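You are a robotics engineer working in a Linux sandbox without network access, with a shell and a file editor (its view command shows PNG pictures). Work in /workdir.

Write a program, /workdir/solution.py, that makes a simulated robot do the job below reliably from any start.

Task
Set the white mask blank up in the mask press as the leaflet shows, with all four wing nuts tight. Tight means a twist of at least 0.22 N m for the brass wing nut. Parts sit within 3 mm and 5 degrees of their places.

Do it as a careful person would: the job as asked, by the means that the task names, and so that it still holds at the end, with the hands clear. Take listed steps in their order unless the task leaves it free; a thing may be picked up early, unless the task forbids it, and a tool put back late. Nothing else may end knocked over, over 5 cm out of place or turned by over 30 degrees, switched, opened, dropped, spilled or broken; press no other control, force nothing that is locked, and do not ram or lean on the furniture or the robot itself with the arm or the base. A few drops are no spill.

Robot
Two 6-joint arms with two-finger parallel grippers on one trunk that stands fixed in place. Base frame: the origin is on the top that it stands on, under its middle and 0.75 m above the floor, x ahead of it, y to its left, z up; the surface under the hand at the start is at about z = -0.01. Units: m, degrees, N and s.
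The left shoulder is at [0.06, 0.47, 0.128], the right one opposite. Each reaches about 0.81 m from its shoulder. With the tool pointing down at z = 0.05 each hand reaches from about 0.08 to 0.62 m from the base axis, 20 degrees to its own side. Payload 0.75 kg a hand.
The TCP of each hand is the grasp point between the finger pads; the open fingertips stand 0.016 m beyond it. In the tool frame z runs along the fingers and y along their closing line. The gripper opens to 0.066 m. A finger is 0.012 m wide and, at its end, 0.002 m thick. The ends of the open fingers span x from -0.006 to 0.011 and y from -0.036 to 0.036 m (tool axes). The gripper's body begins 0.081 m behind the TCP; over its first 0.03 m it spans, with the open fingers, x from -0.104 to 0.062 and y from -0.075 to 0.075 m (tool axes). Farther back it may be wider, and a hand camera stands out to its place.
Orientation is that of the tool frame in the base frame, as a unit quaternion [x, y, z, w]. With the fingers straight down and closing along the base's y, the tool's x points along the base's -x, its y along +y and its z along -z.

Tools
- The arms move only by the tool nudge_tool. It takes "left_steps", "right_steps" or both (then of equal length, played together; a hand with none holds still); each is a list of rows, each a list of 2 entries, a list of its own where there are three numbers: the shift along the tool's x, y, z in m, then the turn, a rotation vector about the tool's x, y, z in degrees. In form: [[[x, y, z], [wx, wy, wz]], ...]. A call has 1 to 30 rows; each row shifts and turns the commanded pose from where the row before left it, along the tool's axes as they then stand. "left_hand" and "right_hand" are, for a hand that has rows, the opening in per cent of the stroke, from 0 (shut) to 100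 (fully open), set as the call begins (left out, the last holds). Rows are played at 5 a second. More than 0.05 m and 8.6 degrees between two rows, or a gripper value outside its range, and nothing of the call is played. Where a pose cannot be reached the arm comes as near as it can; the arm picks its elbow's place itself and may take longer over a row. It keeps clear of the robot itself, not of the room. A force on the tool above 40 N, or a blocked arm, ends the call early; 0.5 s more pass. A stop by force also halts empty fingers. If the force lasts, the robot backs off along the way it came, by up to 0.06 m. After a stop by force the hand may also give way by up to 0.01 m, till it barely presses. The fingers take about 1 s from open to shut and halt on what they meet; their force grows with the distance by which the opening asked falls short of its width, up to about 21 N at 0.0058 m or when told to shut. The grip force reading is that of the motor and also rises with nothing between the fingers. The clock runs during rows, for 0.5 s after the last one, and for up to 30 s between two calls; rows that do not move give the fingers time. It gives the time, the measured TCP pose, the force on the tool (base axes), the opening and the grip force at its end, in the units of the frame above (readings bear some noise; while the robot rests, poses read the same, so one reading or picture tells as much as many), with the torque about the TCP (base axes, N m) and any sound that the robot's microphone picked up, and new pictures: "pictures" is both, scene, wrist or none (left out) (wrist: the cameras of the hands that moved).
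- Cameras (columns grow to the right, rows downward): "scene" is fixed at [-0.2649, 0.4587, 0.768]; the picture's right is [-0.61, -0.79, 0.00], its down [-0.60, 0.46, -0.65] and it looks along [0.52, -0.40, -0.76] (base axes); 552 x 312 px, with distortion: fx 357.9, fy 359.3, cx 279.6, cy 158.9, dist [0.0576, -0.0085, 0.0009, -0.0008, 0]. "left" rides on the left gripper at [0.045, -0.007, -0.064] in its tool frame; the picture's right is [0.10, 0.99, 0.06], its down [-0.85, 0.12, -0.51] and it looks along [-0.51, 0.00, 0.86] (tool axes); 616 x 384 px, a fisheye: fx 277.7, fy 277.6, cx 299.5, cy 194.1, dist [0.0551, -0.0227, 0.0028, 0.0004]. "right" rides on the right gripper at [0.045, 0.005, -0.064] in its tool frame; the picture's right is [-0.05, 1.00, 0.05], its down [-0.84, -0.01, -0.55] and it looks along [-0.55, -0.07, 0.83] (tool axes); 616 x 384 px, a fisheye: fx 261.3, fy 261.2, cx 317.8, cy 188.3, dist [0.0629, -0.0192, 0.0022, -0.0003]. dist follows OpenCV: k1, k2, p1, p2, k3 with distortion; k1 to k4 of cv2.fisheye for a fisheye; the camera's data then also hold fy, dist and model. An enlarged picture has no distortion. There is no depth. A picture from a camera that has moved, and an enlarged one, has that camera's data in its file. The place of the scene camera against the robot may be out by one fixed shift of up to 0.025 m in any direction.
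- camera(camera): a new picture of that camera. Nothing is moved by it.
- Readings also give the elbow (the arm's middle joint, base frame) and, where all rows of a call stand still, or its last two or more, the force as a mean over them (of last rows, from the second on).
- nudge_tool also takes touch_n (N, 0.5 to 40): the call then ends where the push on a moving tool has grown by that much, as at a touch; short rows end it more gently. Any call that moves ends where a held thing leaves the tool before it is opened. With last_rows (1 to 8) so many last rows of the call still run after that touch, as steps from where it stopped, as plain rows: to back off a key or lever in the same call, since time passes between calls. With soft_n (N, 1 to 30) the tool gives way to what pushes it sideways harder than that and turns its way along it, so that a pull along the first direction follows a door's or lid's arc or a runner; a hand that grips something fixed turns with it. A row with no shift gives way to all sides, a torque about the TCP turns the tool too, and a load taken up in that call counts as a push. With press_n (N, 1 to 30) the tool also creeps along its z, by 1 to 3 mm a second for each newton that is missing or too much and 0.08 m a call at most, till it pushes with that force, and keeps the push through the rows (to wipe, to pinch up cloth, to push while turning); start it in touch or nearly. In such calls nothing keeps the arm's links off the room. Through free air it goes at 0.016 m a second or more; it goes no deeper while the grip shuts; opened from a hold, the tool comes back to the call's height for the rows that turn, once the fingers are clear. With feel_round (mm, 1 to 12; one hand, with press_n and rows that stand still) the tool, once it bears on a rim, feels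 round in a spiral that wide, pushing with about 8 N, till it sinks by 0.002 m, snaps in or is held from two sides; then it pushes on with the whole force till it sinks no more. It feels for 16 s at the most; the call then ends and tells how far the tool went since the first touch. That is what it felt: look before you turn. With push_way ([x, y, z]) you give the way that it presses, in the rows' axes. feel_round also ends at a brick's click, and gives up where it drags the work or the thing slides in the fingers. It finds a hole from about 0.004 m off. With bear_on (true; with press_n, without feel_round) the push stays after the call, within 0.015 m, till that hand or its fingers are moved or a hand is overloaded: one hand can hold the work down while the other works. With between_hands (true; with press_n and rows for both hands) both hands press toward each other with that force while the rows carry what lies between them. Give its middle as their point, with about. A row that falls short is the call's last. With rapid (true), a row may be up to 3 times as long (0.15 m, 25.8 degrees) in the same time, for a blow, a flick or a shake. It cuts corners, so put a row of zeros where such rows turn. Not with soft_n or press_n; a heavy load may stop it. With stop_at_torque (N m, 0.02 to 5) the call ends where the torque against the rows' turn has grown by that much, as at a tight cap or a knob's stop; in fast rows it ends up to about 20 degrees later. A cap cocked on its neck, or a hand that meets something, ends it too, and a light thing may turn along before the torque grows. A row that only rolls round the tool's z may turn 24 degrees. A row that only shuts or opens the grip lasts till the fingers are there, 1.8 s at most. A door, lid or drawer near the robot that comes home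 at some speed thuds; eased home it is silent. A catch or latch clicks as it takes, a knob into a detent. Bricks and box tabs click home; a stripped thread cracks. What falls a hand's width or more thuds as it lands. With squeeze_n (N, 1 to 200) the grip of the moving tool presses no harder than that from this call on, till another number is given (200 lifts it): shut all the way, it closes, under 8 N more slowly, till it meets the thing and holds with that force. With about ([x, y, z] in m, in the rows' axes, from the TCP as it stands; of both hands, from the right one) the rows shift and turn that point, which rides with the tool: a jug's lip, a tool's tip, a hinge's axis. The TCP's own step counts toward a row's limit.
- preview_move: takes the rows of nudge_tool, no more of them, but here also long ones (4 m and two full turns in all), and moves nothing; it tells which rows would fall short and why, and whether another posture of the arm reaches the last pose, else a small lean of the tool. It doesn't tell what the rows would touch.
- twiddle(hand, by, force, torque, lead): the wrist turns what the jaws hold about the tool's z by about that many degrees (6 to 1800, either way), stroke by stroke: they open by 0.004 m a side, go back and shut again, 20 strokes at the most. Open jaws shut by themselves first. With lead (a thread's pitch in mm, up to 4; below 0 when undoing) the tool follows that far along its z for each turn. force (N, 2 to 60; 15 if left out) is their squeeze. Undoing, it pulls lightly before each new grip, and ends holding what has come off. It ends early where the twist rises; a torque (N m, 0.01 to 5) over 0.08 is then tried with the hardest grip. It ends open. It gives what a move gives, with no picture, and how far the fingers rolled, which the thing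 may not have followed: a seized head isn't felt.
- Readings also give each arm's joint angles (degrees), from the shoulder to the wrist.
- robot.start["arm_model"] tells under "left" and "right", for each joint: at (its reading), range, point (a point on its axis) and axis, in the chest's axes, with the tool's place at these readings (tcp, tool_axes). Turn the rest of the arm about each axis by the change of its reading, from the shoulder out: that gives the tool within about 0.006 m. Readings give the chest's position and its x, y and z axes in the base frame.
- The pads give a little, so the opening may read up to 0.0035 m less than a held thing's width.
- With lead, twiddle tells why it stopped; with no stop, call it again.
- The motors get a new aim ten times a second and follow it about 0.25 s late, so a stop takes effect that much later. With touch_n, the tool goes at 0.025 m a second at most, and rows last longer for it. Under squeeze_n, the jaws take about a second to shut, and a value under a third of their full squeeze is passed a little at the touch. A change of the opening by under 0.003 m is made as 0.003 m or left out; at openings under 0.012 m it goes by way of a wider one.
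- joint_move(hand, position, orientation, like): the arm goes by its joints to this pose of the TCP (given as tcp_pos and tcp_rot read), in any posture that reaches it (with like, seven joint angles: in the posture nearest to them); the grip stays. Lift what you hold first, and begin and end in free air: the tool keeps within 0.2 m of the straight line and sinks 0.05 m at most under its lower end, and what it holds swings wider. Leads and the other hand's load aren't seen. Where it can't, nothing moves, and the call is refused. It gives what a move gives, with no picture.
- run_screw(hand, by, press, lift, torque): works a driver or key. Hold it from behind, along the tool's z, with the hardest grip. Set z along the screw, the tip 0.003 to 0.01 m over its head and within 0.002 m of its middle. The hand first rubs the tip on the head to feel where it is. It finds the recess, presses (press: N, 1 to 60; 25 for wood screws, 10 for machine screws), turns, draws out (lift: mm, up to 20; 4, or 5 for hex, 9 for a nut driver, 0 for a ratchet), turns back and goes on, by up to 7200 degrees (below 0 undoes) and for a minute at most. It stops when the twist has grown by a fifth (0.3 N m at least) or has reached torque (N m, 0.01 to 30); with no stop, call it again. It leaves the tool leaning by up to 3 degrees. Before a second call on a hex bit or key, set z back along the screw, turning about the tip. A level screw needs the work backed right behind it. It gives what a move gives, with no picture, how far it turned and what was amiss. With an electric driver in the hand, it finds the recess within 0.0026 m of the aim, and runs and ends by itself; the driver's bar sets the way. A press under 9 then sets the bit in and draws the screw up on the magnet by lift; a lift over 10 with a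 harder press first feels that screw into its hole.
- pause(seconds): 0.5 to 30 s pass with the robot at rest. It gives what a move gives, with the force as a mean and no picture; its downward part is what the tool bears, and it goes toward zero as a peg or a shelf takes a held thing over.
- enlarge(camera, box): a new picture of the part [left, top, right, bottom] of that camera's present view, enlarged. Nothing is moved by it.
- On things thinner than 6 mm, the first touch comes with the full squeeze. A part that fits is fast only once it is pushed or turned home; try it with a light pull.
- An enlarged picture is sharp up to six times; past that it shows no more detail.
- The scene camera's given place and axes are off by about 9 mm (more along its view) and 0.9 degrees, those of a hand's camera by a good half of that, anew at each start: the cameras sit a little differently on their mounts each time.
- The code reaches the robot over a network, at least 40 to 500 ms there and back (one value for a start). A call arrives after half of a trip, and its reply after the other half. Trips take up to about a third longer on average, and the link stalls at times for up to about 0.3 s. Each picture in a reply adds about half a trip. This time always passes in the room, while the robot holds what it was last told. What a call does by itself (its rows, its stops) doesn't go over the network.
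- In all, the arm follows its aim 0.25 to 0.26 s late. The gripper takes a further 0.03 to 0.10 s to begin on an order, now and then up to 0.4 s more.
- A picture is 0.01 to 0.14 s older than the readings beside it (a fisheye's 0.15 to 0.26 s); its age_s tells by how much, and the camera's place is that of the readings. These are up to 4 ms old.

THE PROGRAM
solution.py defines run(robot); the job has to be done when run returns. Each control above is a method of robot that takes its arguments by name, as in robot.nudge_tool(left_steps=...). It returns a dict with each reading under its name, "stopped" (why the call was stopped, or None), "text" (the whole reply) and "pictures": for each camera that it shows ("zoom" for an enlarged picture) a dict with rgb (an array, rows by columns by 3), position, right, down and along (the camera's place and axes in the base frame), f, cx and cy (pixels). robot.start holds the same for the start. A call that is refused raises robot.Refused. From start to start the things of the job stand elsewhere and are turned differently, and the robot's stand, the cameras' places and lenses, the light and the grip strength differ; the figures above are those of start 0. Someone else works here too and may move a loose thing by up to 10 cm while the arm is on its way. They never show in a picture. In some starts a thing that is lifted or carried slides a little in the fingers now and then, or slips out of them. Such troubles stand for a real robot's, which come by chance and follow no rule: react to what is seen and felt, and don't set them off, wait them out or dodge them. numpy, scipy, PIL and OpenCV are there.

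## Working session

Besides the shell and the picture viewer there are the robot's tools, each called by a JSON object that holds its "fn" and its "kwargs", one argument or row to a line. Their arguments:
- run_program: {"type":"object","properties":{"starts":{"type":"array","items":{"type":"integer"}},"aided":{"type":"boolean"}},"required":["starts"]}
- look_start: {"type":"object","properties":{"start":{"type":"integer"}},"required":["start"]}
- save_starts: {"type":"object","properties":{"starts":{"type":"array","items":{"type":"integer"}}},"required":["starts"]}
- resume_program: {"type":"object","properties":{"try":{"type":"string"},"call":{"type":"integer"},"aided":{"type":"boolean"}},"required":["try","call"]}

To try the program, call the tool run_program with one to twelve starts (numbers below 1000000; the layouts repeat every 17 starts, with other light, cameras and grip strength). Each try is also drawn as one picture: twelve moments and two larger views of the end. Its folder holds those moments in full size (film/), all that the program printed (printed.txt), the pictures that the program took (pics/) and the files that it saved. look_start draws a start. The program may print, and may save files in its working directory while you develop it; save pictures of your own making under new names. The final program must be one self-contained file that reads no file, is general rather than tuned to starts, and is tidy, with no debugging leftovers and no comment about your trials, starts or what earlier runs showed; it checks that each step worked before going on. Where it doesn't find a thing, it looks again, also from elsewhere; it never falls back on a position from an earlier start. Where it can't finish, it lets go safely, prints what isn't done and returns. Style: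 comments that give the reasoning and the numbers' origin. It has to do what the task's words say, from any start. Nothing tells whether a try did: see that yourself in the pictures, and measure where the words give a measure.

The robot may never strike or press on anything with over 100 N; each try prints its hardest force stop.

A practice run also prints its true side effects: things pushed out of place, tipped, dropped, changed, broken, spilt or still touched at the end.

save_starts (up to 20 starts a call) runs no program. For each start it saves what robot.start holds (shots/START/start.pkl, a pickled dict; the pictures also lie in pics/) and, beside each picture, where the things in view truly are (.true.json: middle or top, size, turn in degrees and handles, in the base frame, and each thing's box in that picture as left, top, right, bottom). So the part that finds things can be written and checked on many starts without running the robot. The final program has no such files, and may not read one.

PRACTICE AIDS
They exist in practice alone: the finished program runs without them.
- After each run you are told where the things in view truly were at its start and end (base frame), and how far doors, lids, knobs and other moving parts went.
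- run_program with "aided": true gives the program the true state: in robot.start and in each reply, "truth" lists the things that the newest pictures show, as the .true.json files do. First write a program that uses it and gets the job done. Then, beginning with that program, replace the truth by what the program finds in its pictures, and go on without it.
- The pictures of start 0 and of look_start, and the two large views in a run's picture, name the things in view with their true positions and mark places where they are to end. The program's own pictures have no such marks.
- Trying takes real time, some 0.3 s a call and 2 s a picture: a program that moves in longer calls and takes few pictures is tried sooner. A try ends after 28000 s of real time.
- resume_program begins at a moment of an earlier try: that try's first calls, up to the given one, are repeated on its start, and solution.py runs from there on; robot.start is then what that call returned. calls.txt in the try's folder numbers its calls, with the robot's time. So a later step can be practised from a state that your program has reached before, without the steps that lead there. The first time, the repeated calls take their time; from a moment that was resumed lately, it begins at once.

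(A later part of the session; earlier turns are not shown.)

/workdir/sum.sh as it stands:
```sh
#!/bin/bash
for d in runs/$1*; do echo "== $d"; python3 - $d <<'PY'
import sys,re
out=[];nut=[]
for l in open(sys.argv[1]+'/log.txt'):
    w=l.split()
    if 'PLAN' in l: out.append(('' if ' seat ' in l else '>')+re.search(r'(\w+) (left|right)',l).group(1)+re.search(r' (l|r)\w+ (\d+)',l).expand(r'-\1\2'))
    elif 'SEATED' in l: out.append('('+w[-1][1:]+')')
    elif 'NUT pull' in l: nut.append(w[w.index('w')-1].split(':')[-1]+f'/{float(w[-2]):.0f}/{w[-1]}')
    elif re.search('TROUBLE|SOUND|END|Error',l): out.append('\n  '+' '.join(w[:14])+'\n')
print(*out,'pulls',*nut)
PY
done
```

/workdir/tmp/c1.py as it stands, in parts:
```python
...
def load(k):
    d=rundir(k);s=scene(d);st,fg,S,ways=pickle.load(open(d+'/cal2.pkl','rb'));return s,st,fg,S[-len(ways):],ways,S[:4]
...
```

{"fn": "run_program", "kwargs": {
  "starts": [43,46,50,52,62,57,70,55]
}}

```text
start 43: the program ran to its end; ended at 1936 s after 1755 calls; force stops 0; side effects: none; picture: runs/041_start43/film.png
truly, at the start (base frame, m): mask press middle [0.253, 0.0, 0.062], turned -84.0 degrees; red eye block middle [0.245, 0.196, 0.033], turned -100.0 degrees; red eye block middle [0.257, 0.411, 0.024], turned 161.0 degrees; white mask blank middle [0.326, 0.23, 0.03], turned 93.0 degrees; wooden top mould middle [0.306, -0.254, 0.042], turned -84.0 degrees; blue clamp bar middle [0.216, -0.28, 0.013], turned -162.0 degrees; blue clamp bar middle [0.126, -0.29, 0.011], turned -159.0 degrees; black collar middle [0.126, 0.273, 0.004], turned 96.0 degrees; black collar middle [0.198, 0.285, 0.013], turned -54.0 degrees; black collar middle [0.122, 0.351, 0.004], turned 130.0 degrees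; black collar middle [0.358, 0.405, 0.004], turned 126.0 degrees; brass wing nut middle [0.231, 0.256, 0.018], turned -168.0 degrees; brass wing nut middle [0.249, 0.321, 0.018], turned 86.0 degrees; brass wing nut middle [0.192, 0.404, 0.009], turned -102.0 degrees; brass wing nut middle [0.126, -0.15, 0.009], turned 160.0 degrees; press project board middle [0.268, -0.003, 0.003], turned -90.0 degrees
truly, at the end (base frame, m): mask press middle [0.253, 0.0, 0.062], turned -84.0 degrees; red eye block middle [0.246, 0.035, 0.052], turned -94.0 degrees; red eye block middle [0.253, -0.037, 0.052], turned 107.0 degrees; wooden top mould middle [0.253, 0.0, 0.069], turned -84.0 degrees; blue clamp bar middle [0.26, -0.074, 0.088], turned 96.0 degrees; blue clamp bar middle [0.246, 0.075, 0.088], turned -84.0 degrees; black collar middle [0.313, 0.082, 0.099], turned 55.0 degrees; black collar middle [0.329, -0.068, 0.099], turned -106.0 degrees; black collar middle [0.178, 0.068, 0.099], turned 137.0 degrees; brass wing nut middle [0.178, 0.068, 0.114], turned 110.0 degrees; brass wing nut middle [0.313, 0.081, 0.114], turned -80.0 degrees; brass wing nut middle [0.328, -0.068, 0.114], turned 99.0 degrees; brass wing nut middle [0.193, -0.082, 0.114], turned -71.0 degrees; purple ribbon reel middle [0.093, -0.744, 0.007], turned -90.0 degrees
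The mask is in the press and all four wing nuts are tight.

start 46: the program ran to its end; ended at 1851 s after 1472 calls; force stops 0; side effects: none; picture: runs/041_start46/film.png
truly, at the start (base frame, m): mask press middle [0.308, -0.017, 0.061], turned -97.0 degrees; red eye block middle [0.238, 0.179, 0.03], turned 57.0 degrees; red eye block middle [0.304, 0.157, 0.03], turned -20.0 degrees; white mask blank middle [0.479, 0.316, 0.022], turned -171.0 degrees; wooden top mould middle [0.362, -0.325, 0.036], turned -102.0 degrees; blue clamp bar middle [0.266, -0.265, 0.009], turned -174.0 degrees; blue clamp bar middle [0.197, -0.274, 0.009], turned 177.0 degrees; black collar middle [0.479, 0.221, 0.0], turned 172.0 degrees; black collar middle [0.209, 0.398, 0.0], turned 58.0 degrees; black collar middle [0.323, 0.372, 0.008], turned 175.0 degrees; black collar middle [0.277, 0.251, 0.008], turned -174.0 degrees; brass wing nut middle [0.287, 0.361, 0.014], turned -49.0 degrees; brass wing nut middle [0.345, 0.24, 0.014], turned 22.0 degrees; brass wing nut middle [0.199, 0.278, 0.005], turned -95.0 degrees; brass wing nut middle [0.26, -0.157, 0.014], turned 30.0 degrees; press project board middle [0.326, -0.004, -0.001], turned -93.0 degrees
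truly, at the end (base frame, m): mask press middle [0.308, -0.017, 0.061], turned -97.0 degrees; red eye block middle [0.299, -0.055, 0.05], turned -85.0 degrees; red eye block middle [0.308, 0.022, 0.05], turned 74.0 degrees; white mask blank middle [0.311, -0.017, 0.052], turned -97.0 degrees; wooden top mould middle [0.307, -0.017, 0.068], turned -97.0 degrees; blue clamp bar middle [0.298, -0.096, 0.088], turned -97.0 degrees; blue clamp bar middle [0.317, 0.062, 0.088], turned 83.0 degrees; black collar middle [0.368, -0.103, 0.099], turned 118.0 degrees; black collar middle [0.228, -0.087, 0.099], turned -158.0 degrees; black collar middle [0.387, 0.054, 0.099], turned 95.0 degrees; black collar middle [0.246, 0.07, 0.099], turned 45.0 degrees; brass wing nut middle [0.227, -0.087, 0.115], turned 121.0 degrees; brass wing nut middle [0.246, 0.07, 0.115], turned -35.0 degrees; brass wing nut middle [0.388, 0.053, 0.115], turned 135.0 degrees; brass wing nut middle [0.369, -0.104, 0.115], turned -82.0 degrees; purple ribbon reel middle [0.103, -0.732, 0.003], turned -93.0 degrees
The mask is in the press and all four wing nuts are tight.

start 50: the program ran to its end; ended at 2616 s after 2023 calls; force stops 0; side effects: none; picture: runs/041_start50/film.png
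truly, at the start (base frame, m): mask press middle [0.285, -0.052, 0.058], turned -85.0 degrees; red eye block middle [0.209, 0.091, 0.029], turned -40.0 degrees; red eye block middle [0.272, 0.114, 0.029], turned 67.0 degrees; white mask blank middle [0.347, 0.213, 0.026], turned 84.0 degrees; wooden top mould middle [0.401, -0.363, 0.034], turned -62.0 degrees; blue clamp bar middle [0.287, -0.314, 0.009], turned -164.0 degrees; blue clamp bar middle [0.235, -0.324, 0.009], turned -167.0 degrees; black collar middle [0.17, 0.354, 0.0], turned 147.0 degrees; black collar middle [0.219, 0.355, 0.0], turned -120.0 degrees; black collar middle [0.141, 0.237, 0.0], turned 26.0 degrees; black collar middle [0.26, 0.312, 0.008], turned 137.0 degrees; brass wing nut middle [0.198, 0.19, 0.014], turned 161.0 degrees; brass wing nut middle [0.342, 0.35, 0.007], turned -66.0 degrees; brass wing nut middle [0.238, 0.266, 0.014], turned -134.0 degrees; brass wing nut middle [0.181, -0.197, 0.005], turned -98.0 degrees; press project board middle [0.306, -0.05, 0.0], turned -85.0 degrees
truly, at the end (base frame, m): mask press middle [0.281, -0.05, 0.058], turned -88.0 degrees; red eye block middle [0.276, -0.013, 0.048], turned -98.0 degrees; red eye block middle [0.278, -0.086, 0.048], turned 102.0 degrees; white mask blank middle [0.285, -0.049, 0.051], turned -88.0 degrees; wooden top mould middle [0.28, -0.049, 0.066], turned -88.0 degrees; blue clamp bar middle [0.284, -0.124, 0.094], turned 92.0 degrees; blue clamp bar middle [0.279, 0.026, 0.085], turned -89.0 degrees; black collar middle [0.217, -0.127, 0.114], turned -154.0 degrees; black collar middle [0.347, 0.028, 0.096], turned -98.0 degrees; black collar middle [0.353, -0.122, 0.094], turned -86.0 degrees; black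 collar middle [0.21, 0.025, 0.096], turned -156.0 degrees; brass wing nut middle [0.211, 0.023, 0.11], turned -174.0 degrees; brass wing nut middle [0.22, -0.127, 0.129], turned -42.0 degrees; brass wing nut middle [0.346, 0.028, 0.11], turned 176.0 degrees; brass wing nut middle [0.351, -0.123, 0.11], turned -143.0 degrees; purple ribbon reel middle [0.193, -0.802, 0.003], turned -85.0 degrees
Stopped: a wing nut is not seen on its stud.
Not done: tightening the wing nuts.

start 52: the program ran to its end; ended at 1999 s after 1608 calls; force stops 0; side effects: none; picture: runs/041_start52/film.png
truly, at the start (base frame, m): mask press middle [0.265, -0.074, 0.066], turned -88.0 degrees; red eye block middle [0.24, 0.339, 0.026], turned -96.0 degrees; red eye block middle [0.144, -0.061, 0.026], turned 112.0 degrees; white mask blank middle [0.426, 0.286, 0.022], turned -83.0 degrees; wooden top mould middle [0.355, -0.319, 0.044], turned 92.0 degrees; blue clamp bar middle [0.266, -0.363, 0.014], turned -172.0 degrees; blue clamp bar middle [0.213, -0.356, 0.014], turned 179.0 degrees; black collar middle [0.261, 0.073, 0.013], turned -4.0 degrees; black collar middle [0.258, 0.177, 0.013], turned -100.0 degrees; black collar middle [0.193, 0.119, 0.013], turned 65.0 degrees; black collar middle [0.259, 0.27, 0.013], turned -52.0 degrees; brass wing nut middle [0.075, 0.017, 0.01], turned 87.0 degrees; brass wing nut middle [0.134, 0.333, 0.01], turned 128.0 degrees; brass wing nut middle [0.185, 0.235, 0.018], turned 23.0 degrees; brass wing nut middle [0.147, -0.153, 0.01], turned 90.0 degrees; press project board middle [0.288, -0.074, 0.003], turned -88.0 degrees
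truly, at the end (base frame, m): mask press middle [0.265, -0.074, 0.066], turned -88.0 degrees; red eye block middle [0.26, -0.036, 0.055], turned 82.0 degrees; red eye block middle [0.262, -0.114, 0.055], turned 103.0 degrees; white mask blank middle [0.269, -0.074, 0.057], turned -88.0 degrees; wooden top mould middle [0.265, -0.075, 0.073], turned -88.0 degrees; blue clamp bar middle [0.267, -0.155, 0.094], turned 92.0 degrees; blue clamp bar middle [0.262, 0.006, 0.094], turned -88.0 degrees; black collar middle [0.197, -0.156, 0.105], turned -96.0 degrees; black collar middle [0.333, 0.008, 0.105], turned 22.0 degrees; black collar middle [0.191, 0.004, 0.105], turned -81.0 degrees; black collar middle [0.34, -0.151, 0.105], turned 51.0 degrees; brass wing nut middle [0.34, -0.152, 0.121], turned 57.0 degrees; brass wing nut middle [0.334, 0.008, 0.121], turned 118.0 degrees; brass wing nut middle [0.19, 0.003, 0.121], turned 126.0 degrees; brass wing nut middle [0.196, -0.157, 0.121], turned -94.0 degrees; purple ribbon reel middle [0.132, -0.819, 0.007], turned -88.0 degrees
The mask is in the press and all four wing nuts are tight.

start 62: the program ran to its end; ended at 2491 s after 1973 calls; force stops 0; side effects: none; picture: runs/041_start62/film.png
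truly, at the start (base frame, m): mask press middle [0.314, -0.073, 0.058], turned -86.0 degrees; red eye block middle [0.303, 0.132, 0.029], turned 155.0 degrees; red eye block middle [0.159, 0.339, 0.004], turned -122.0 degrees; white mask blank middle [0.387, 0.169, 0.026], turned 83.0 degrees; wooden top mould middle [0.505, -0.415, 0.034], turned -179.0 degrees; blue clamp bar middle [0.291, -0.377, 0.009], turned 18.0 degrees; blue clamp bar middle [0.235, -0.419, 0.009], turned -169.0 degrees; black collar middle [0.186, -0.007, 0.0], turned 140.0 degrees; black collar middle [0.183, 0.05, 0.0], turned 85.0 degrees; black collar middle [0.351, 0.299, 0.008], turned 16.0 degrees; black collar middle [0.208, 0.21, 0.008], turned 12.0 degrees; brass wing nut middle [0.203, 0.141, 0.014], turned 102.0 degrees; brass wing nut middle [0.306, 0.285, 0.014], turned 98.0 degrees; brass wing nut middle [0.182, 0.259, 0.005], turned -73.0 degrees; brass wing nut middle [0.228, -0.232, 0.014], turned -158.0 degrees; press project board middle [0.335, -0.072, 0.0], turned -86.0 degrees
truly, at the end (base frame, m): mask press middle [0.312, -0.072, 0.058], turned -87.0 degrees; red eye block middle [0.307, -0.036, 0.048], turned -99.0 degrees; red eye block middle [0.311, -0.109, 0.048], turned -77.0 degrees; wooden top mould middle [0.313, -0.073, 0.065], turned -87.0 degrees; blue clamp bar middle [0.316, -0.146, 0.085], turned -87.0 degrees; blue clamp bar middle [0.309, 0.004, 0.085], turned -87.0 degrees; black collar middle [0.25, -0.15, 0.095], turned -100.0 degrees; black collar middle [0.241, -0.001, 0.095], turned 59.0 degrees; black collar middle [0.375, 0.006, 0.095], turned 113.0 degrees; black collar middle [0.384, -0.142, 0.095], turned 82.0 degrees; brass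 wing nut middle [0.241, -0.001, 0.11], turned 65.0 degrees; brass wing nut middle [0.375, 0.006, 0.11], turned 35.0 degrees; brass wing nut middle [0.383, -0.143, 0.11], turned 160.0 degrees; brass wing nut middle [0.249, -0.15, 0.11], turned -156.0 degrees; purple ribbon reel middle [0.2, -0.825, 0.003], turned -87.0 degrees
The mask is in the press and all four wing nuts are tight.

start 57: the program ran to its end; ended at 2496 s after 3247 calls; force stops 0; side effects: none; picture: runs/041_start57/film.png
truly, at the start (base frame, m): mask press middle [0.292, -0.064, 0.066], turned -93.0 degrees; red eye block middle [0.237, 0.118, 0.035], turned 135.0 degrees; red eye block middle [0.134, -0.039, 0.009], turned -103.0 degrees; white mask blank middle [0.354, 0.194, 0.031], turned 88.0 degrees; wooden top mould middle [0.366, -0.307, 0.045], turned 99.0 degrees; blue clamp bar middle [0.256, -0.349, 0.014], turned -178.0 degrees; blue clamp bar middle [0.212, -0.336, 0.014], turned -178.0 degrees; black collar middle [0.17, -0.154, 0.009], turned 75.0 degrees; black collar middle [0.154, 0.318, 0.005], turned 127.0 degrees; black collar middle [0.213, 0.345, 0.005], turned -146.0 degrees; black collar middle [0.231, 0.285, 0.013], turned 34.0 degrees; brass wing nut middle [0.439, 0.192, 0.01], turned -83.0 degrees; brass wing nut middle [0.239, 0.192, 0.019], turned 166.0 degrees; brass wing nut middle [0.363, 0.335, 0.01], turned 143.0 degrees; brass wing nut middle [0.158, -0.236, 0.007], turned -88.0 degrees; press project board middle [0.301, -0.062, 0.004], turned -88.0 degrees
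truly, at the end (base frame, m): mask press middle [0.291, -0.063, 0.066], turned -93.0 degrees; red eye block middle [0.289, -0.025, 0.055], turned -103.0 degrees; red eye block middle [0.285, -0.102, 0.055], turned 97.0 degrees; white mask blank middle [0.295, -0.064, 0.057], turned -93.0 degrees; wooden top mould middle [0.291, -0.063, 0.073], turned -93.0 degrees; blue clamp bar middle [0.286, -0.142, 0.093], turned 87.0 degrees; blue clamp bar middle [0.295, 0.016, 0.093], turned -93.0 degrees; black collar middle [0.359, -0.146, 0.104], turned 53.0 degrees; black collar middle [0.216, -0.139, 0.104], turned -40.0 degrees; black collar middle [0.366, 0.012, 0.104], turned -25.0 degrees; black collar middle [0.225, 0.019, 0.104], turned 169.0 degrees; brass wing nut middle [0.367, 0.012, 0.12], turned -97.0 degrees; brass wing nut middle [0.225, 0.02, 0.12], turned 84.0 degrees; brass wing nut middle [0.216, -0.139, 0.12], turned 19.0 degrees; brass wing nut middle [0.358, -0.147, 0.12], turned 49.0 degrees; purple ribbon reel middle [0.16, -0.808, 0.008], turned -87.0 degrees
The mask is in the press and all four wing nuts are tight.

start 70: the program ran to its end; ended at 2080 s after 1718 calls; force stops 0; side effects: none; picture: runs/041_start70/film.png
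truly, at the start (base frame, m): mask press middle [0.314, 0.038, 0.055], turned -83.0 degrees; red eye block middle [0.205, 0.182, 0.027], turned -17.0 degrees; red eye block middle [0.263, 0.335, 0.027], turned 122.0 degrees; white mask blank middle [0.371, 0.305, 0.023], turned 130.0 degrees; wooden top mould middle [0.378, -0.187, 0.036], turned 105.0 degrees; blue clamp bar middle [0.3, -0.239, 0.007], turned -174.0 degrees; blue clamp bar middle [0.205, -0.239, 0.006], turned -50.0 degrees; black collar middle [0.278, 0.241, 0.006], turned 134.0 degrees; black collar middle [0.316, 0.461, -0.003], turned -36.0 degrees; black collar middle [0.174, 0.119, -0.003], turned -133.0 degrees; black collar middle [0.232, 0.402, 0.006], turned -138.0 degrees; brass wing nut middle [0.17, 0.235, 0.003], turned -68.0 degrees; brass wing nut middle [0.282, 0.409, 0.011], turned 107.0 degrees; brass wing nut middle [0.176, 0.362, 0.011], turned -158.0 degrees; brass wing nut middle [0.497, -0.236, -0.001], turned -73.0 degrees; press leaflet middle [0.586, 0.171, 0.125], turned -84.0 degrees
truly, at the end (base frame, m): mask press middle [0.313, 0.038, 0.055], turned -83.0 degrees; red eye block middle [0.304, 0.073, 0.045], turned -92.0 degrees; red eye block middle [0.313, 0.001, 0.045], turned 108.0 degrees; white mask blank middle [0.316, 0.038, 0.047], turned -83.0 degrees; wooden top mould middle [0.312, 0.037, 0.062], turned -83.0 degrees; blue clamp bar middle [0.321, -0.037, 0.081], turned -83.0 degrees; blue clamp bar middle [0.305, 0.112, 0.081], turned 97.0 degrees; black collar middle [0.238, 0.103, 0.092], turned -143.0 degrees; black collar middle [0.37, 0.12, 0.092], turned 115.0 degrees; black collar middle [0.255, -0.044, 0.092], turned 119.0 degrees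; black collar middle [0.388, -0.027, 0.092], turned 15.0 degrees; brass wing nut middle [0.255, -0.045, 0.106], turned -29.0 degrees; brass wing nut middle [0.237, 0.104, 0.106], turned -25.0 degrees; brass wing nut middle [0.37, 0.12, 0.106], turned 160.0 degrees; brass wing nut middle [0.388, -0.028, 0.106], turned 139.0 degrees; purple ribbon reel middle [0.192, -0.701, 0.001], turned -86.0 degrees
The mask is in the press and all four wing nuts are tight.

start 55: the program ran to its end; ended at 2139 s after 1828 calls; force stops 0; side effects: none; picture: runs/041_start55/film.png
truly, at the start (base frame, m): mask press middle [0.267, -0.055, 0.06], turned -10.0 degrees; red eye block middle [0.25, 0.117, 0.03], turned 47.0 degrees; red eye block middle [0.256, 0.168, 0.03], turned -167.0 degrees; white mask blank middle [0.387, 0.336, 0.022], turned 118.0 degrees; wooden top mould middle [0.412, -0.338, 0.036], turned -86.0 degrees; blue clamp bar middle [0.273, -0.316, 0.01], turned -2.0 degrees; blue clamp bar middle [0.211, -0.327, 0.01], turned 176.0 degrees; black collar middle [0.173, 0.142, 0.009], turned 102.0 degrees; black collar middle [0.158, 0.225, 0.0], turned 136.0 degrees; black collar middle [0.238, 0.209, 0.009], turned 175.0 degrees; black collar middle [0.161, 0.353, 0.0], turned -41.0 degrees; brass wing nut middle [0.309, 0.198, 0.015], turned 10.0 degrees; brass wing nut middle [0.295, 0.308, 0.015], turned 56.0 degrees; brass wing nut middle [0.257, 0.356, 0.006], turned -128.0 degrees; brass wing nut middle [0.286, 0.059, 0.015], turned -49.0 degrees; press project board middle [0.301, -0.042, 0.0], turned -90.0 degrees
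truly, at the end (base frame, m): mask press middle [0.267, -0.055, 0.06], turned -10.0 degrees; red eye block middle [0.23, -0.052, 0.05], turned -20.0 degrees; red eye block middle [0.304, -0.066, 0.05], turned 1.0 degrees; wooden top mould middle [0.267, -0.055, 0.067], turned -10.0 degrees; blue clamp bar middle [0.191, -0.04, 0.087], turned -10.0 degrees; blue clamp bar middle [0.344, -0.069, 0.087], turned 170.0 degrees; black collar middle [0.204, 0.028, 0.098], turned -166.0 degrees; black collar middle [0.332, -0.136, 0.098], turned 68.0 degrees; black collar middle [0.356, 0.0, 0.098], turned -39.0 degrees; black collar middle [0.179, -0.11, 0.098], turned 77.0 degrees; brass wing nut middle [0.203, 0.027, 0.113], turned 102.0 degrees; brass wing nut middle [0.356, 0.0, 0.113], turned -137.0 degrees; brass wing nut middle [0.179, -0.11, 0.113], turned 111.0 degrees; brass wing nut middle [0.331, -0.137, 0.113], turned 66.0 degrees; purple ribbon reel middle [0.121, -0.782, 0.003], turned -90.0 degrees
The mask is in the press and all four wing nuts are tight.
```

```bash
cd /workdir && ./sum.sh 041 | grep -v '^ $' | cut -c1-420
```

```text
== runs/041_start43
block-l1 (.88) block-l1 (.83) mask-l1 (.94) mould-r1 (.92) bar-r1 
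  440s c304 TROUBLE not in 32.20
  484s c327 TROUBLE not in 32.03
  534s c355 TROUBLE not in 32.21
  537s c356 TROUBLE the clamp bar does not go in
 (.06) (.10) (.13) bar-r1 (.97) bar-r6 (.95) collar-l1 (.83) collar-l1 (.83) collar-l2 (.85) collar-l8 
  929s c701 TROUBLE the left arm was stopped
 collar-l9 
  958s c758 TROUBLE the collar is no longer where it was
 collar-l3 (.83) nut-l1 (.87) nut-l1 (.91) nut-r2 (.86) nut-l10 (.87) 
  3013s c1755 END cpu 37.38
 pulls 0.46/5/4.99 0.47/8/4.95 0.47/5/4.98 0.47/8/4.96 0.61/2/4.99 0.52/3/4.96 0.68/2/4.99
== runs/041_start46
block-l1 (.72) block-l1 (.86) mask-l1 (.94) mould-r1 (.89) bar-r1 (.98) bar-r5 (.97) collar-l1 (.83) collar-l1 (.82) collar-l2 (.90) collar-l6 (.96) nut-l1 (.86) nut-l1 (.88) nut-l2 (.88) nut-r4 (.92) 
  2820s c1472 END cpu 36.31
 pulls 0.54/5/5.95 0.51/12/5.83 0.58/6/5.84 0.49/10/5.89 0.93/3/5.96 0.62/1/5.83 0.64/7/5.86
== runs/041_start50
block-l1 (.84) block-l2 (.82) mask-l1 (.87) mould-r1 (.90) bar-r1 (.98) bar-r1 (.90) collar-l1 (.79) collar-l1 (.83) collar-l3 (.76) (.92) collar-l10 (.88) nut-l1 (.81) nut-l1 (.85) nut-l4 (.80) nut-r6 (.85) 
  2460s c1263 TROUBLE a wing nut is not seen on its stud
  2755s c1393 TROUBLE a wing nut is not seen on its stud
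  2917s c1494 TROUBLE a wing nut is not seen on its stud
  3049s c1578 TROUBLE a wing nut is not seen on its stud
  3170s c1668 TROUBLE a wing nut is not seen on its stud
  3264s c1756 TROUBLE a wing nut is not seen on its stud
  3376s c1841 TROUBLE the press is no longer where it was
  3486s c1929 TROUBLE a wing nut is not seen on its stud
  3594s c2019 TROUBLE a wing nut is not seen on its stud
  3599s c2023 END cpu 53.33
 pulls 0.25/61/4.88 0.36/64/4.63 0.50/20/4.68 0.34/62/5.10 0.56/3/4.68 0.56/17/4.72 0.48/9/5.13 0.51/2/4.68 0.56/2/4.73 0.46/7/5.15 0.58/5/4.69 0.47/1/4.73 0.61/4/5.16 0.63/4/4.71 0.62/2/4.73 0.48/0/5.16 0.67/6/4.72 0.74/7/4.75 1.63/1/5.16 0.76/3/4.73 0.69/3/4.76 0.66/-0/5.16 0.66/2/4.73 0.58/1/4.76 0.84/0/5.16 0.69/2/4.74 0.69/1/4.77
== runs/041_start52
block-r1 (.76) block-l1 (.90) mask-l3 (.85) mould-r0 (.88) bar-r1 (.98) bar-r1 (.91) collar-l1 (.87) collar-l1 (.85) collar-r2 (.88) collar-l6 (.90) nut-l1 (.88) (.90) nut-l3 (.90) nut-r5 (.87) nut-r5 (.91) 
  2842s c1608 END cpu 38.80
 pulls 0.68/18/6.41 0.52/27/6.40 0.46/2/6.52 0.46/2/6.60 0.77/1/6.41 0.46/9/6.43
== runs/041_start55
block-l1 (.85) block-l2 (.88) mask-l2 (.88) mould-r1 (.88) bar-r1 (.97) bar-r1 (.96) collar-l1 (.89) collar-l1 (.83) collar-l2 (.89) collar-l9 
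  740s c585 TROUBLE the left arm has no clear way
 (.23) (.61) (.25) collar-l6 (.94) nut-l1 (.91) nut-l1 (.86) nut-l3 (.88) nut-l9 (.93) 
  3418s c1828 END cpu 45.55
 pulls 0.48/16/6.84 0.48/9/6.66 0.53/3/6.68 0.50/2/6.79 0.83/5/6.85 0.51/2/6.66 0.54/2/6.69
== runs/041_start57
block-l1 (.76) >block-l10 >block-l9 >block-l10 >block-l9 block-r1 (.75) mask-l2 (.88) mould-r1 (.89) bar-r1 (.97) bar-r1 (.92) collar-l1 (.82) collar-l1 (.83) collar-l3 (.93) collar-r6 (.85) nut-l1 (.87) nut-l1 (.81) nut-l5 (.92) >nut-r11 nut-r1 (.90) 
  4059s c3247 END cpu 74.17
 pulls 0.48/10/7.00 0.46/7/6.99 0.74/1/7.11 0.75/1/7.01 0.46/5/7.00 0.58/4/7.19 0.85/0/7.11 0.51/1/7.01 0.60/2/7.01
== runs/041_start62
block-l1 (.74) >block-l13 block-l2 (.88) mask-l3 
  383s c257 TROUBLE not in 26.17
  383s c257 TROUBLE the left arm does not reach
 (.25) (.24) (.35) mask-l4 
  437s c290 TROUBLE the mask is no longer where it was
 mask-l4 (.80) mould-r1 (.91) bar-r1 (.98) bar-r3 (.92) collar-l1 (.88) collar-r1 (.80) collar-l1 (.92) collar-r6 
  985s c648 TROUBLE the right arm does not reach
 collar-l6 (.85) nut-l1 (.87) nut-r1 (.88) nut-l1 (.84) >nut-l8 nut-r1 (.86) 
  3353s c1973 END cpu 47.26
 pulls 0.49/14/5.53 0.33/64/5.63 0.51/8/5.69 0.65/1/5.80 0.73/17/5.58 0.83/1/5.66 0.55/1/5.69 1.21/5/5.81
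== runs/041_start70
block-l1 (.88) block-l1 (.87) mask-l1 (.94) mould-r2 (.92) bar-r1 (.98) >bar-r7 bar-l1 (.96) collar-l1 (.78) collar-l1 (.76) collar-l1 (.87) collar-l2 (.88) nut-l1 (.88) nut-l1 (.88) nut-l8 (.86) >nut-r14 >nut-r10 nut-r1 (.88) 
  3373s c1718 END cpu 53.56
 pulls 0.47/12/5.84 0.49/24/5.82 0.47/5/5.83 0.64/2/5.88 0.60/1/5.84 0.59/1/5.82 0.55/6/5.85
```

View /workdir/runs/041_start50/film.png

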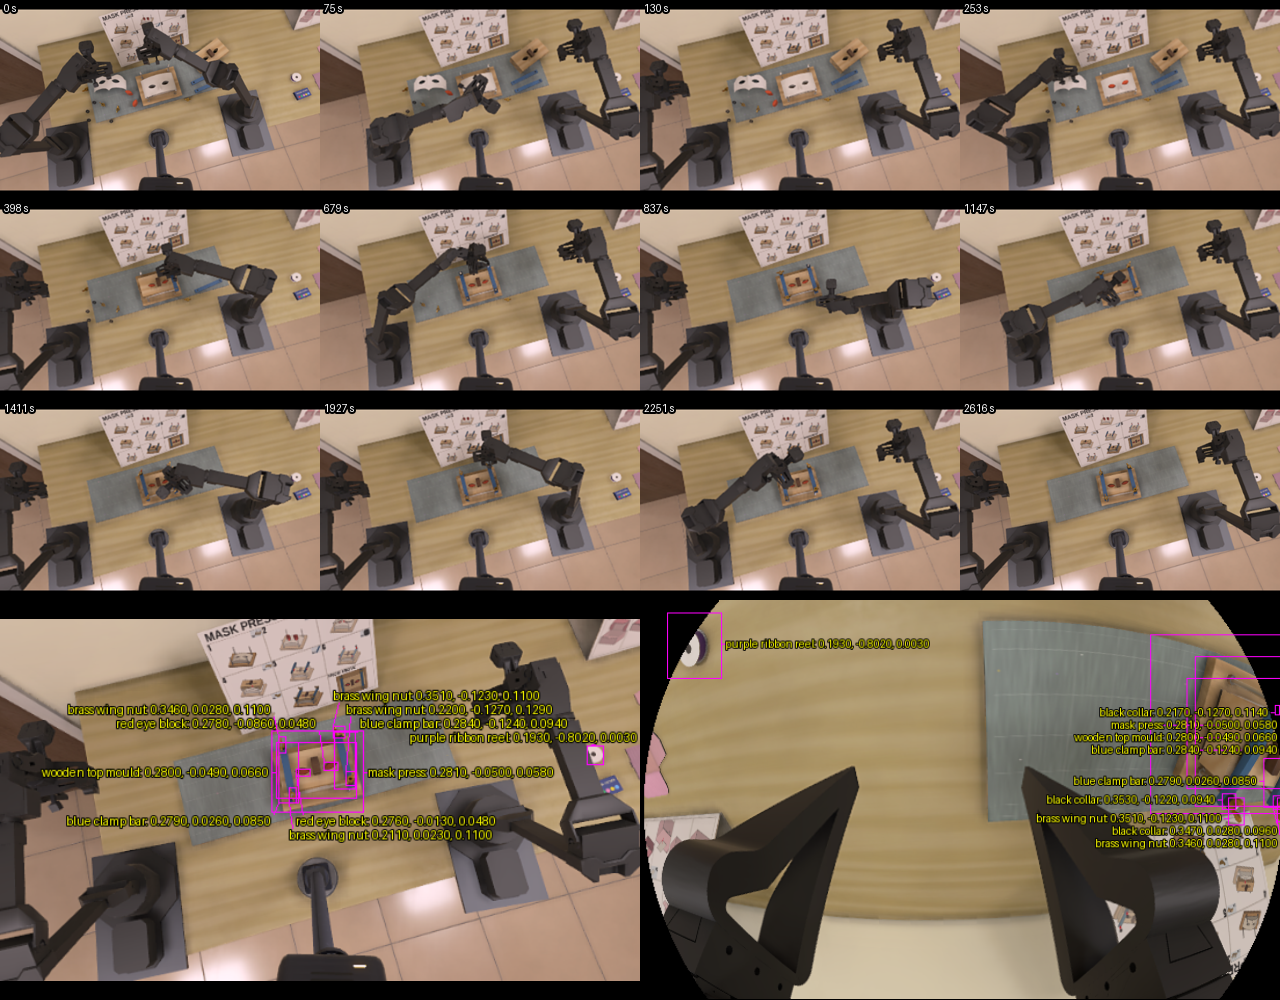

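```bash
cd /workdir && grep -E "NUT|nut at|TROUBLE|STOP|SOUND|SEATED wing| nut [lr] score" runs/041_start50/log.txt | awk '{ $1=""; print }' | sed -e 's/yaw.*//' | awk '/TROUBLE/{c++} c<2' | tail -75 | cut -c1-150
```

```text
 c1086 v185 nut r score 0.81 n 156 [ 223.8 -133.6 108.7] 
 c1086 nut at [-0.93 1.26 1.93] off -8.52
 c1089 NUT stroke 201.57 22.90 [-2.6 -7.4 -2.1] [-0.01 -0.08 0.15]
 c1093 v186 nut r score 0.83 n 158 [ 223.6 -133.4 108.6] 
 c1093 nut at [-1.13 1.05 1.85] off -7.25
 c1096 NUT stroke 202.67 22.90 [-0.8 -3. -2.4] [0.08 0.02 0.12]
 c1100 v187 nut r score 0.81 n 156 [ 223.8 -133.3 108.8] 
 c1100 nut at [-1.18 1.32 2.05] off -8.08
 c1103 NUT stroke 67.21 22.90 [-1.2 -5.4 -1.5] [0.06 0.05 0.12]
 c1107 v188 nut r score 0.81 n 158 [ 223.6 -135.5 111.3] 
 c1107 nut at [0.98 0.88 4.56] off -3.95
 c1116 v191 nut r score 0.87 n 162 [ 358.1 -122.4 103.1] 
 c1116 nut at [ 0.57 -0.22 -3.73] off 0.05
 c1120 STOP stopped in row 14 (right hand): the torque grew by the amount asked; the commanded pose is now the measured one []
 c1120 NUT stroke 145.42 21.90 [-3.2 -2.4 -1.9] [ 0.07 -0.14 -0.12]
 c1125 v192 nut r score 0.88 n 158 [ 357.6 -121.9 102.6] 
 c1125 nut at [-0.01 -0.59 -4.26] off -2.69
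 c1150 v193 nut r score 0.87 n 155 [ 356.3 -124.2 102.1] 
 c1150 nut at [ 2.19 -2.09 -4.7 ] off 4.81
 c1150 NUT pull 32:-0.01 39:0.18 44:0.17 48:0.20 52:0.21 56:0.17 61:0.18 66:0.16 70:0.18 75:0.18 80:0.15 85:0.21 88:0.25 92:0.17 96:0.25 w 23.80 [ 3.6
 c1160 v196 nut l score 0.89 n 166 [209.4 16.7 102.1] 
 c1160 nut at [-0.1 0.12 -4.47] off -0.33
 c1166 STOP stopped in row 6 (left hand): the torque grew by the amount asked; the commanded pose is now the measured one []
 c1166 NUT stroke 59.17 22.50 [-1.9 5.1 -1.6] [-0.1 -0.07 -0.1 ]
 c1171 v197 nut l score 0.86 n 158 [209.2 16.8 101.9] 
 c1171 nut at [-0.19 -0.01 -4.68] off -1.29
 c1200 STOP stopped in row 2 (left hand): the held thing left the tool; the commanded pose is now the measured one []
 c1204 v198 nut l score 0.88 n 160 [210.2 16.3 101.6] 
 c1204 nut at [ 0.34 0.87 -5.01] off 0.81
 c1204 NUT pull 32:0.25 35:0.22 39:0.23 42:0.28 46:0.28 48:0.26 51:0.27 54:0.29 57:0.25 60:0.25 63:0.31 66:0.25 70:0.29 72:0.28 75:0.37 78:0.30 80:0.3
 c1213 v201 nut l score 0.86 n 165 [344.9 26.9 102.2] 
 c1213 nut at [-0.07 -0.09 -4.5 ] off 0.20
 c1217 NUT stroke 107.59 23.20 [-1.5 1.4 0.7] [0.16 0.17 0.3 ]
 c1218 STOP stopped in row 2 (left hand): the held thing left the tool; the commanded pose is now the measured one []
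 c1222 v202 nut l score 0.85 n 156 [345.5 26.5 102.2] 
 c1222 nut at [ 0.45 0.45 -4.49] off -0.39
 c1227 STOP stopped in row 5 (left hand): the torque grew by the amount asked; the commanded pose is now the measured one []
 c1227 NUT stroke 45.87 22.60 [ 4. -3.1 2. ] [ 0.11 0.08 -0.07]
 c1232 v203 nut l score 0.83 n 159 [344.8 26.3 101.8] 
 c1232 nut at [ 0.53 -0.23 -4.91] off -1.57
 c1249 STOP stopped in row 2 (left hand): the held thing left the tool; the commanded pose is now the measured one []
 c1253 v204 nut l score 0.86 n 160 [344.7 26.4 101.8] 
 c1253 nut at [ 0.42 -0.38 -4.89] off 2.55
 c1253 NUT pull 32:0.25 35:0.29 38:0.33 40:0.33 42:0.36 45:0.39 47:0.44 50:0.44 52:0.50 w 24.30 [-9.5 12.4 -1.1] turned 19.60 4.68
 c1263 v207 nut r score 0.50 n 170 [ 223.2 -131.8 112.9] 
 c1263 nut at [-2.79 1.7 6.16] off 1.64
 c1263 TROUBLE a wing nut is not seen on its stud
 c1276 v210 nut r score 0.84 n 171 [ 356.7 -124.4 102.2] 
 c1276 nut at [ 0.25 -0.24 -4.62] off 0.59
 c1280 STOP stopped in row 5 (right hand): the torque grew by the amount asked; the commanded pose is now the measured one []
 c1280 NUT stroke 48.48 22.90 [-2.8 -4. -2.7] [ 0.14 -0.05 -0.02]
 c1285 v211 nut r score 0.84 n 158 [ 356.3 -124.7 102.2] 
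 c1285 nut at [ 0.5 -0.71 -4.61] off -0.48
 c1316 STOP stopped in row 2 (right hand): the held thing left the tool; the commanded pose is now the measured one []
 c1320 v212 nut r score 0.90 n 156 [ 355.9 -124.5 101.4] 
 c1320 nut at [ 0.27 -1.12 -5.4 ] off 3.00
 c1320 NUT pull 31:0.24 35:0.30 38:0.25 41:0.34 43:0.25 46:0.31 49:0.27 52:0.35 55:0.25 58:0.39 60:0.40 63:0.45 66:0.28 68:0.38 71:0.30 73:0.33 76:0.2
 c1330 v215 nut l score 0.88 n 164 [209.3 16.1 101.6] 
 c1330 nut at [-0.13 -0.34 -5.01] off 0.06
 c1334 STOP stopped in row 5 (left hand): the torque grew by the amount asked; the commanded pose is now the measured one []
 c1334 NUT stroke 35.74 22.60 [-0.4 1.7 0. ] [-0.03 -0.02 -0.07]
 c1339 v216 nut l score 0.88 n 126 [208.9 16.2 101.9] 
 c1339 nut at [-0.21 -0.69 -4.7 ] off -8.18
 c1350 STOP stopped in row 2 (left hand): the held thing left the tool; the commanded pose is now the measured one []
 c1354 v217 nut l score 0.85 n 160 [209.3 17.1 101.3] 
 c1354 nut at [-1.11 -0.29 -5.28] off 5.00
 c1354 NUT pull 31:0.25 35:0.26 38:0.56 w 25.80 [-1.3 3.5 -6.3] turned 2.64 4.68
 c1363 v220 nut l score 0.86 n 171 [344.7 26.2 101.6] 
 c1363 nut at [-0.15 -0.24 -5.05] off 3.97
 c1379 STOP stopped in row 2 (left hand): the held thing left the tool; the commanded pose is now the measured one []
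 c1383 v221 nut l score 0.86 n 158 [344.8 26.5 101.5] 
 c1383 nut at [-0.43 -0.1 -5.23] off 2.22
 c1383 NUT pull 31:0.27 34:0.34 37:0.40 39:0.44 42:0.43 44:0.38 47:0.40 49:0.56 w 24.80 [ 8.6 -13.8 3.7] turned 16.52 4.72
 c1393 v224 nut r score 0.45 n 169 [ 222. -129.5 112.5] 
 c1393 nut at [-4.08 2.08 5.79] off 2.27
```

```bash
cd /workdir && awk '/PLAN wing nut right/{p=1} p' runs/041_start50/log.txt | awk '{ $1=""; print }' | head -36 | cut -c1-160; echo ...; grep -E "nut at" runs/041_start50/log.txt | awk '{ $1=""; print }' | head -26 | tr '\n' ';' | sed 's/nut at//g'; ls runs/041_start50 | grep -E "^o1(4|5)" | tr '\n' ' '
```

```text
 c734 PLAN wing nut right 6.77 from [ 179. -198. 6.] to [ 358. -122.2 109.8] yaw -85.2 tilt 0.1 seat w 39.06 lean 20.00 3.59 0.74
 c739 v132 rec_nut[0.91] r score 0.91 n 175 [ 179.1 -197.5 -3.4] yaw 81.7 tilt 0.3
 c739 examine [-0.37 0.07 0.21] 0.91 [ 179.1 -197.5 -3.4] yaw 81.7 tilt 0.3
 c740 settle 1 [-0.33 0.1 0.02]
 c742 v133 near r score 0.93 n 169 [ 178.7 -197.6 -3.2] yaw 81.9 tilt 0.4
 c742 examine [ 0.03 -0.06 -0.14] 0.91 [ 179.1 -197.6 -3.5] yaw 81.8 tilt 0.4
 c747 settle 4 [ 0.14 -0.69 -0.47]
 c748 gripped 38.20 39.06 27.70
 c751 v134 held r score 0.84 n 152 [ 180. -195.2 39. ] yaw -98.6 tilt 1.7
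 c751 held moved [-0.82 -0.24 1.24] [-0.2 0.77 0.44]
 c754 v135 held r score 0.84 n 152 [ 357.5 -123. 127.7] yaw -84.8 tilt 0.5
 c754 held moved [ 0.16 0. -0.28] [ 0.06 0.29 -0.33]
 c754 v135 whole r score 0.87 n 62 [283.6 -53. 7.5] yaw -84.9 tilt 0.1
 c754 v135 press r score 0.90 n 23 [283.6 -53. 7.3] yaw -84.8 tilt 0.1
 c754 press moved [ 0.13 -0.51 -0. -0. -0. 0.32]
 c755 settle 1 [-0.12 -0.68 0.67]
 c757 v136 held r score 0.84 n 152 [ 357.4 -122.5 120.4] yaw -85.5 tilt 0.4
 c757 held moved [ 0.16 0.01 -0.22] [0.49 0.07 0.4 ]
 c757 v136 whole r score 0.88 n 57 [283.7 -52.8 7.6] yaw -84.9 tilt 0.1
 c757 v136 press r score 0.00 n 0 [283.7 -52.8 7.3] yaw -84.9 tilt 0.1
 c757 press moved [-0.16 0.12 0. -0. -0. -0.06]
 c762 settle 5 [-0.2 -0.09 0.89]
 c763 lower 6.73 [-0.62 -0.17 7.3 ] [1. 2.4 4. ]
 c764 lower 3.30 [-0.21 0.38 4.21] [1.1 1.6 4.5]
 c765 lower 0.99 [0.38 0.24 1.51] [1.7 1.4 4.8]
 c767 v137 held r score 0.84 n 152 [ 358.2 -121.8 108.2] yaw -84.6 tilt 2.3
 c767 held moved [ 0.03 0.01 -0.05] [-0.38 -2.06 -0.26]
 c767 v137 whole r score 0.88 n 40 [283.4 -52.9 7.5] yaw -84.9 tilt 0.1
 c767 v137 press r score 0.00 n 0 [283.4 -52.9 7.3] yaw -84.9 tilt 0.1
 c767 press moved [ 0.03 -0.29 -0. 0. 0. -0.02]
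 c772 v138 whole r score 0.83 n 92 [283.7 -52.9 7.3] yaw -84.9 tilt 0.1
 c772 v138 press r score 0.85 n 71 [283.7 -53.1 7.3] yaw -84.8 tilt 0.1
 c772 press moved [ 0.29 0.26 0. -0. 0. 0.1 ]
 c772 v138 seated r score 0.85 n 170 [ 358.2 -121.9 105.5] yaw -84.4 tilt 0.6
 c772 SEATED wing nut [-0.23 0.15 -1.31 -0.05 0.63 0.38] 0.85
 c772 CHECKPOINT 772
...
 c778  [-0.29 -0.4 0.54] off 0.80; c786  [-0.68 -0.42 0.53] off -1.46; c793  [-0.77 -0.57 -0.01] off -1.44; c800  [-0.7 -0.61 -0.9 ] off -1.45; c810  [-0.9 -0.55 -1.49] off -2.08; c817  [-0.88 -0.46 -2.09] off -1.57; c826  [-0.85 -0.58 -2.55] off -2.07; c833  [-0.79 -0.69 -3.24] off 1.17; c840  [-0.88 -0.71 -3.69] off 2.85; c847  [-0.51 -0.69 -4.54] off -1.02; c856  [ 0.31 -0.19 -3.92] off -5.62; c866  [0.11 0.18 0.37] off -0.28; c874  [0.26 0.52 0.2 ] off -1.43; c885  [ 0.18 0.49 -0.2 ] off -2.07; c892  [ 0.3 0.59 -0.71] off -2.09; c899  [ 0.19 0.66 -1.39] off -1.80; c906  [ 0.27 0.48 -1.82] off -1.77; c913  [ 0.38 0.71 -2.33] off -1.41; c922  [ 0.49 0.53 -3.19] off -5.21; c929  [ 0.17 0.78 -3.72] off -3.34; c936  [ 0.13 0.51 -4.3 ] off -2.43; c945  [-0.11 -0.27 -4.77] off -1.96; c954  [ 0.24 -0.17 0.2 ] off -0.02; c962  [-0.39 -0.05 0.33] off -1.59; c969  [-0.28 0.15 -0.26] off -0.00; c978  [-0.44 -0.14 -0.59] off -2.04;o140_nut.jpg o141_nut.jpg o142_nut.jpg o143_nut.jpg o144_nut.jpg o145_nut.jpg o146_nut.jpg o147_nut.jpg o148_nut.jpg o149_nut.jpg o150_nut.jpg o151_press.jpg o151_whole.jpg o152_press.jpg o152_whole.jpg o153_nut.jpg o154_nut.jpg o155_nut.jpg o156_nut.jpg o157_nut.jpg o158_nut.jpg o159_nut.jpg 
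```

```bash
cd /workdir && grep -E "nut at|NUT| nut [lr] score|engage" runs/041_start50/log.txt | awk '{ $1=""; print }' | awk '{c=substr($1,2)+0} c>1025 && c<1110' | cut -c1-120; grep -n "SEATED wing" runs/041_start50/log.txt | cut -c1-120;  awk '/PLAN wing nut/{p++} p==3' runs/041_start50/log.txt | awk '{ $1=""; print }' | grep -E "PLAN|lower|held|SEAT" | cut -c1-160
```

```text
 c1034 v178 nut r score 0.68 n 170 [ 223.2 -133.9 109. ] yaw -84.8 tilt 0.1
 c1034 nut at [-0.64 0.63 2.31] off 0.17
 c1036 engage miss [-0.15 0.02 -1.73 0.17 0.01 -0.27]
 c1038 NUT stroke 114.80 22.90 [-0.7 -1.1 1.9] [-0.17 -0.01 0.19]
 c1042 v179 nut r score 0.80 n 157 [ 223.6 -133.3 108.7] yaw -173.8 tilt 0.1
 c1042 nut at [-1.2 1.07 2.02] off -4.18
 c1043 engage miss [-0.04 1.05 1.13 -0.61 -0.04 0.78]
 c1045 NUT stroke 206.38 22.90 [-0.5 0.3 1. ] [-0.11 -0.02 0.14]
 c1049 v180 nut r score 0.80 n 157 [ 223.8 -133.5 108.8] yaw 6.2 tilt 0.1
 c1049 nut at [-0.99 1.25 2.08] off -3.60
 c1050 engage miss [ 0.03 0.54 1.11 -0.48 0.07 0.56]
 c1052 NUT stroke 206.30 23.10 [1.1 0.6 0. ] [0.01 0.05 0.1 ]
 c1056 v181 nut r score 0.81 n 157 [ 223.6 -133.4 108.9] yaw -172.5 tilt 0.1
 c1056 nut at [-1.11 1.12 2.19] off -2.43
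 c1057 engage miss [-0.02 1.57 1.89 -0.71 -0.04 0.32]
 c1061 NUT stroke 208.06 22.90 [-0.7 -4.6 -2.6] [0.12 0.03 0.11]
 c1065 v182 nut r score 0.82 n 154 [ 223.9 -133.4 108.6] yaw 2.3 tilt 0.1
 c1065 nut at [-1.08 1.38 1.87] off -7.15
 c1066 engage miss [-0.15 0.6 0.79 -0.5 0.03 0.12]
 c1068 NUT stroke 202.26 22.90 [-1.3 -6.3 -2.5] [-0.01 -0.11 0.17]
 c1072 v183 nut r score 0.82 n 158 [ 223.8 -133.3 108.8] yaw -176.4 tilt 0.1
 c1072 nut at [-1.21 1.31 2.05] off -6.40
 c1073 engage miss [-0.16 -1.14 1. -0.03 -0.03 -0.06]
 c1075 NUT stroke 203.52 23.10 [-1.1 -3.4 -2.4] [0.09 0.02 0.11]
 c1079 v184 nut r score 0.81 n 157 [ 223.6 -133.2 108.8] yaw 1.0 tilt 0.1
 c1079 nut at [-1.29 1.07 2.05] off -9.11
 c1080 engage miss [ 0.61 -0.08 0.89 -0.38 0.18 0.59]
 c1082 NUT stroke 200.71 22.90 [-1.4 -2.9 -1.6] [0.08 0.02 0.09]
 c1086 v185 nut r score 0.81 n 156 [ 223.8 -133.6 108.7] yaw -178.2 tilt 0.1
 c1086 nut at [-0.93 1.26 1.93] off -8.52
 c1087 engage miss [-0.64 -0.56 0.57 -0.16 -0.08 0.3 ]
 c1089 NUT stroke 201.57 22.90 [-2.6 -7.4 -2.1] [-0.01 -0.08 0.15]
 c1093 v186 nut r score 0.83 n 158 [ 223.6 -133.4 108.6] yaw 3.0 tilt 0.1
 c1093 nut at [-1.13 1.05 1.85] off -7.25
 c1094 engage miss [ 0.46 -0.18 0.59 -0.25 0.16 0.32]
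 c1096 NUT stroke 202.67 22.90 [-0.8 -3. -2.4] [0.08 0.02 0.12]
 c1100 v187 nut r score 0.81 n 156 [ 223.8 -133.3 108.8] yaw -177.8 tilt 0.1
 c1100 nut at [-1.18 1.32 2.05] off -8.08
 c1101 engage miss [-0.2 -0.02 0.88 -0.27 -0.05 0.15]
 c1103 NUT stroke 67.21 22.90 [-1.2 -5.4 -1.5] [0.06 0.05 0.12]
 c1107 v188 nut r score 0.81 n 158 [ 223.6 -135.5 111.3] yaw 141.1 tilt 0.1
 c1107 nut at [0.98 0.88 4.56] off -3.95
496: 897s c671 SEATED wing nut [-0.06 -0.08 -0.39  0.43  0.46 -0.24] 0.81
532: 952s c702 SEATED wing nut [-0.08 -0.76 -0.3  -0.15 -0.07  0.04] 0.85
567:1010s c734 SEATED wing nut [ 0.39  0.45 -1.7   0.45 -0.42 -0.17] 0.80
603:1071s c772 SEATED wing nut [-0.23  0.15 -1.31 -0.05  0.63  0.38] 0.85
 c702 PLAN wing nut left 4.08 from [346. 349. 7.] to [ 223.2 -134.1 109.7] yaw -85.1 tilt 0.1 seat w 16.91 lean 20.00 0.87 1.77
 c716 v127 held l score 0.89 n 110 [347.1 345. 37.2] yaw -61.9 tilt 16.4
 c716 held moved [-0.47 -0.06 0.97] [ 0.48 -3. -3.6 ]
 c719 v128 held l score 0.91 n 108 [ 220.1 -134.9 127.9] yaw 94.3 tilt 0.3
 c719 held moved [-0.08 -0.04 1.74] [-0.28 -0.6 -0.12]
 c723 v129 held l score 0.89 n 107 [ 222.2 -134.6 121.5] yaw 94.7 tilt 0.1
 c723 held moved [-0.09 0. 0.15] [-0.18 -0.19 0.09]
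 c726 lower 6.51 [0.08 0.17 7.53] [ 9. -21.2 3.2]
 c727 lower 3.53 [-1.09 0.01 2.18] [-2.8 8. -0.5]
 c729 v130 held l score 0.89 n 107 [ 222.4 -133.5 108.7] yaw 95.3 tilt 0.7
 c729 held moved [-0.15 0.02 0.32] [-0.13 -0.22 -0.15]
 c734 SEATED wing nut [ 0.39 0.45 -1.7 0.45 -0.42 -0.17] 0.80
```

```bash
cd /workdir && cat > exp/mos.py <<'E'
import sys,glob,cv2,numpy as np,pickle
d=sys.argv[1];ims=[]
raw='raw' in sys.argv
for a in sys.argv[2:]:
    if a=='raw': continue
    if raw: im=cv2.imdecode(pickle.load(open(f'{d}/v{int(a):03d}.pkl','rb'))[0]['jpg'],1)
    else:
        n,_,t=a.partition(':'); im=cv2.imread(sorted(glob.glob(f'{d}/o{int(n):03d}_{t}*'))[0])
    im=cv2.resize(im,(400,400),interpolation=cv2.INTER_AREA);cv2.putText(im,a,(5,20),0,.7,(0,255,255),2);ims.append(im)
while len(ims)%3: ims.append(ims[0]*0)
cv2.imwrite('/tmp/m.jpg',np.vstack([np.hstack(ims[i:i+3]) for i in range(0,len(ims),3)]))
E
./py exp/mos.py runs/041_start50 raw 131 178 179 187 188 207
```

```text
(no output)
```

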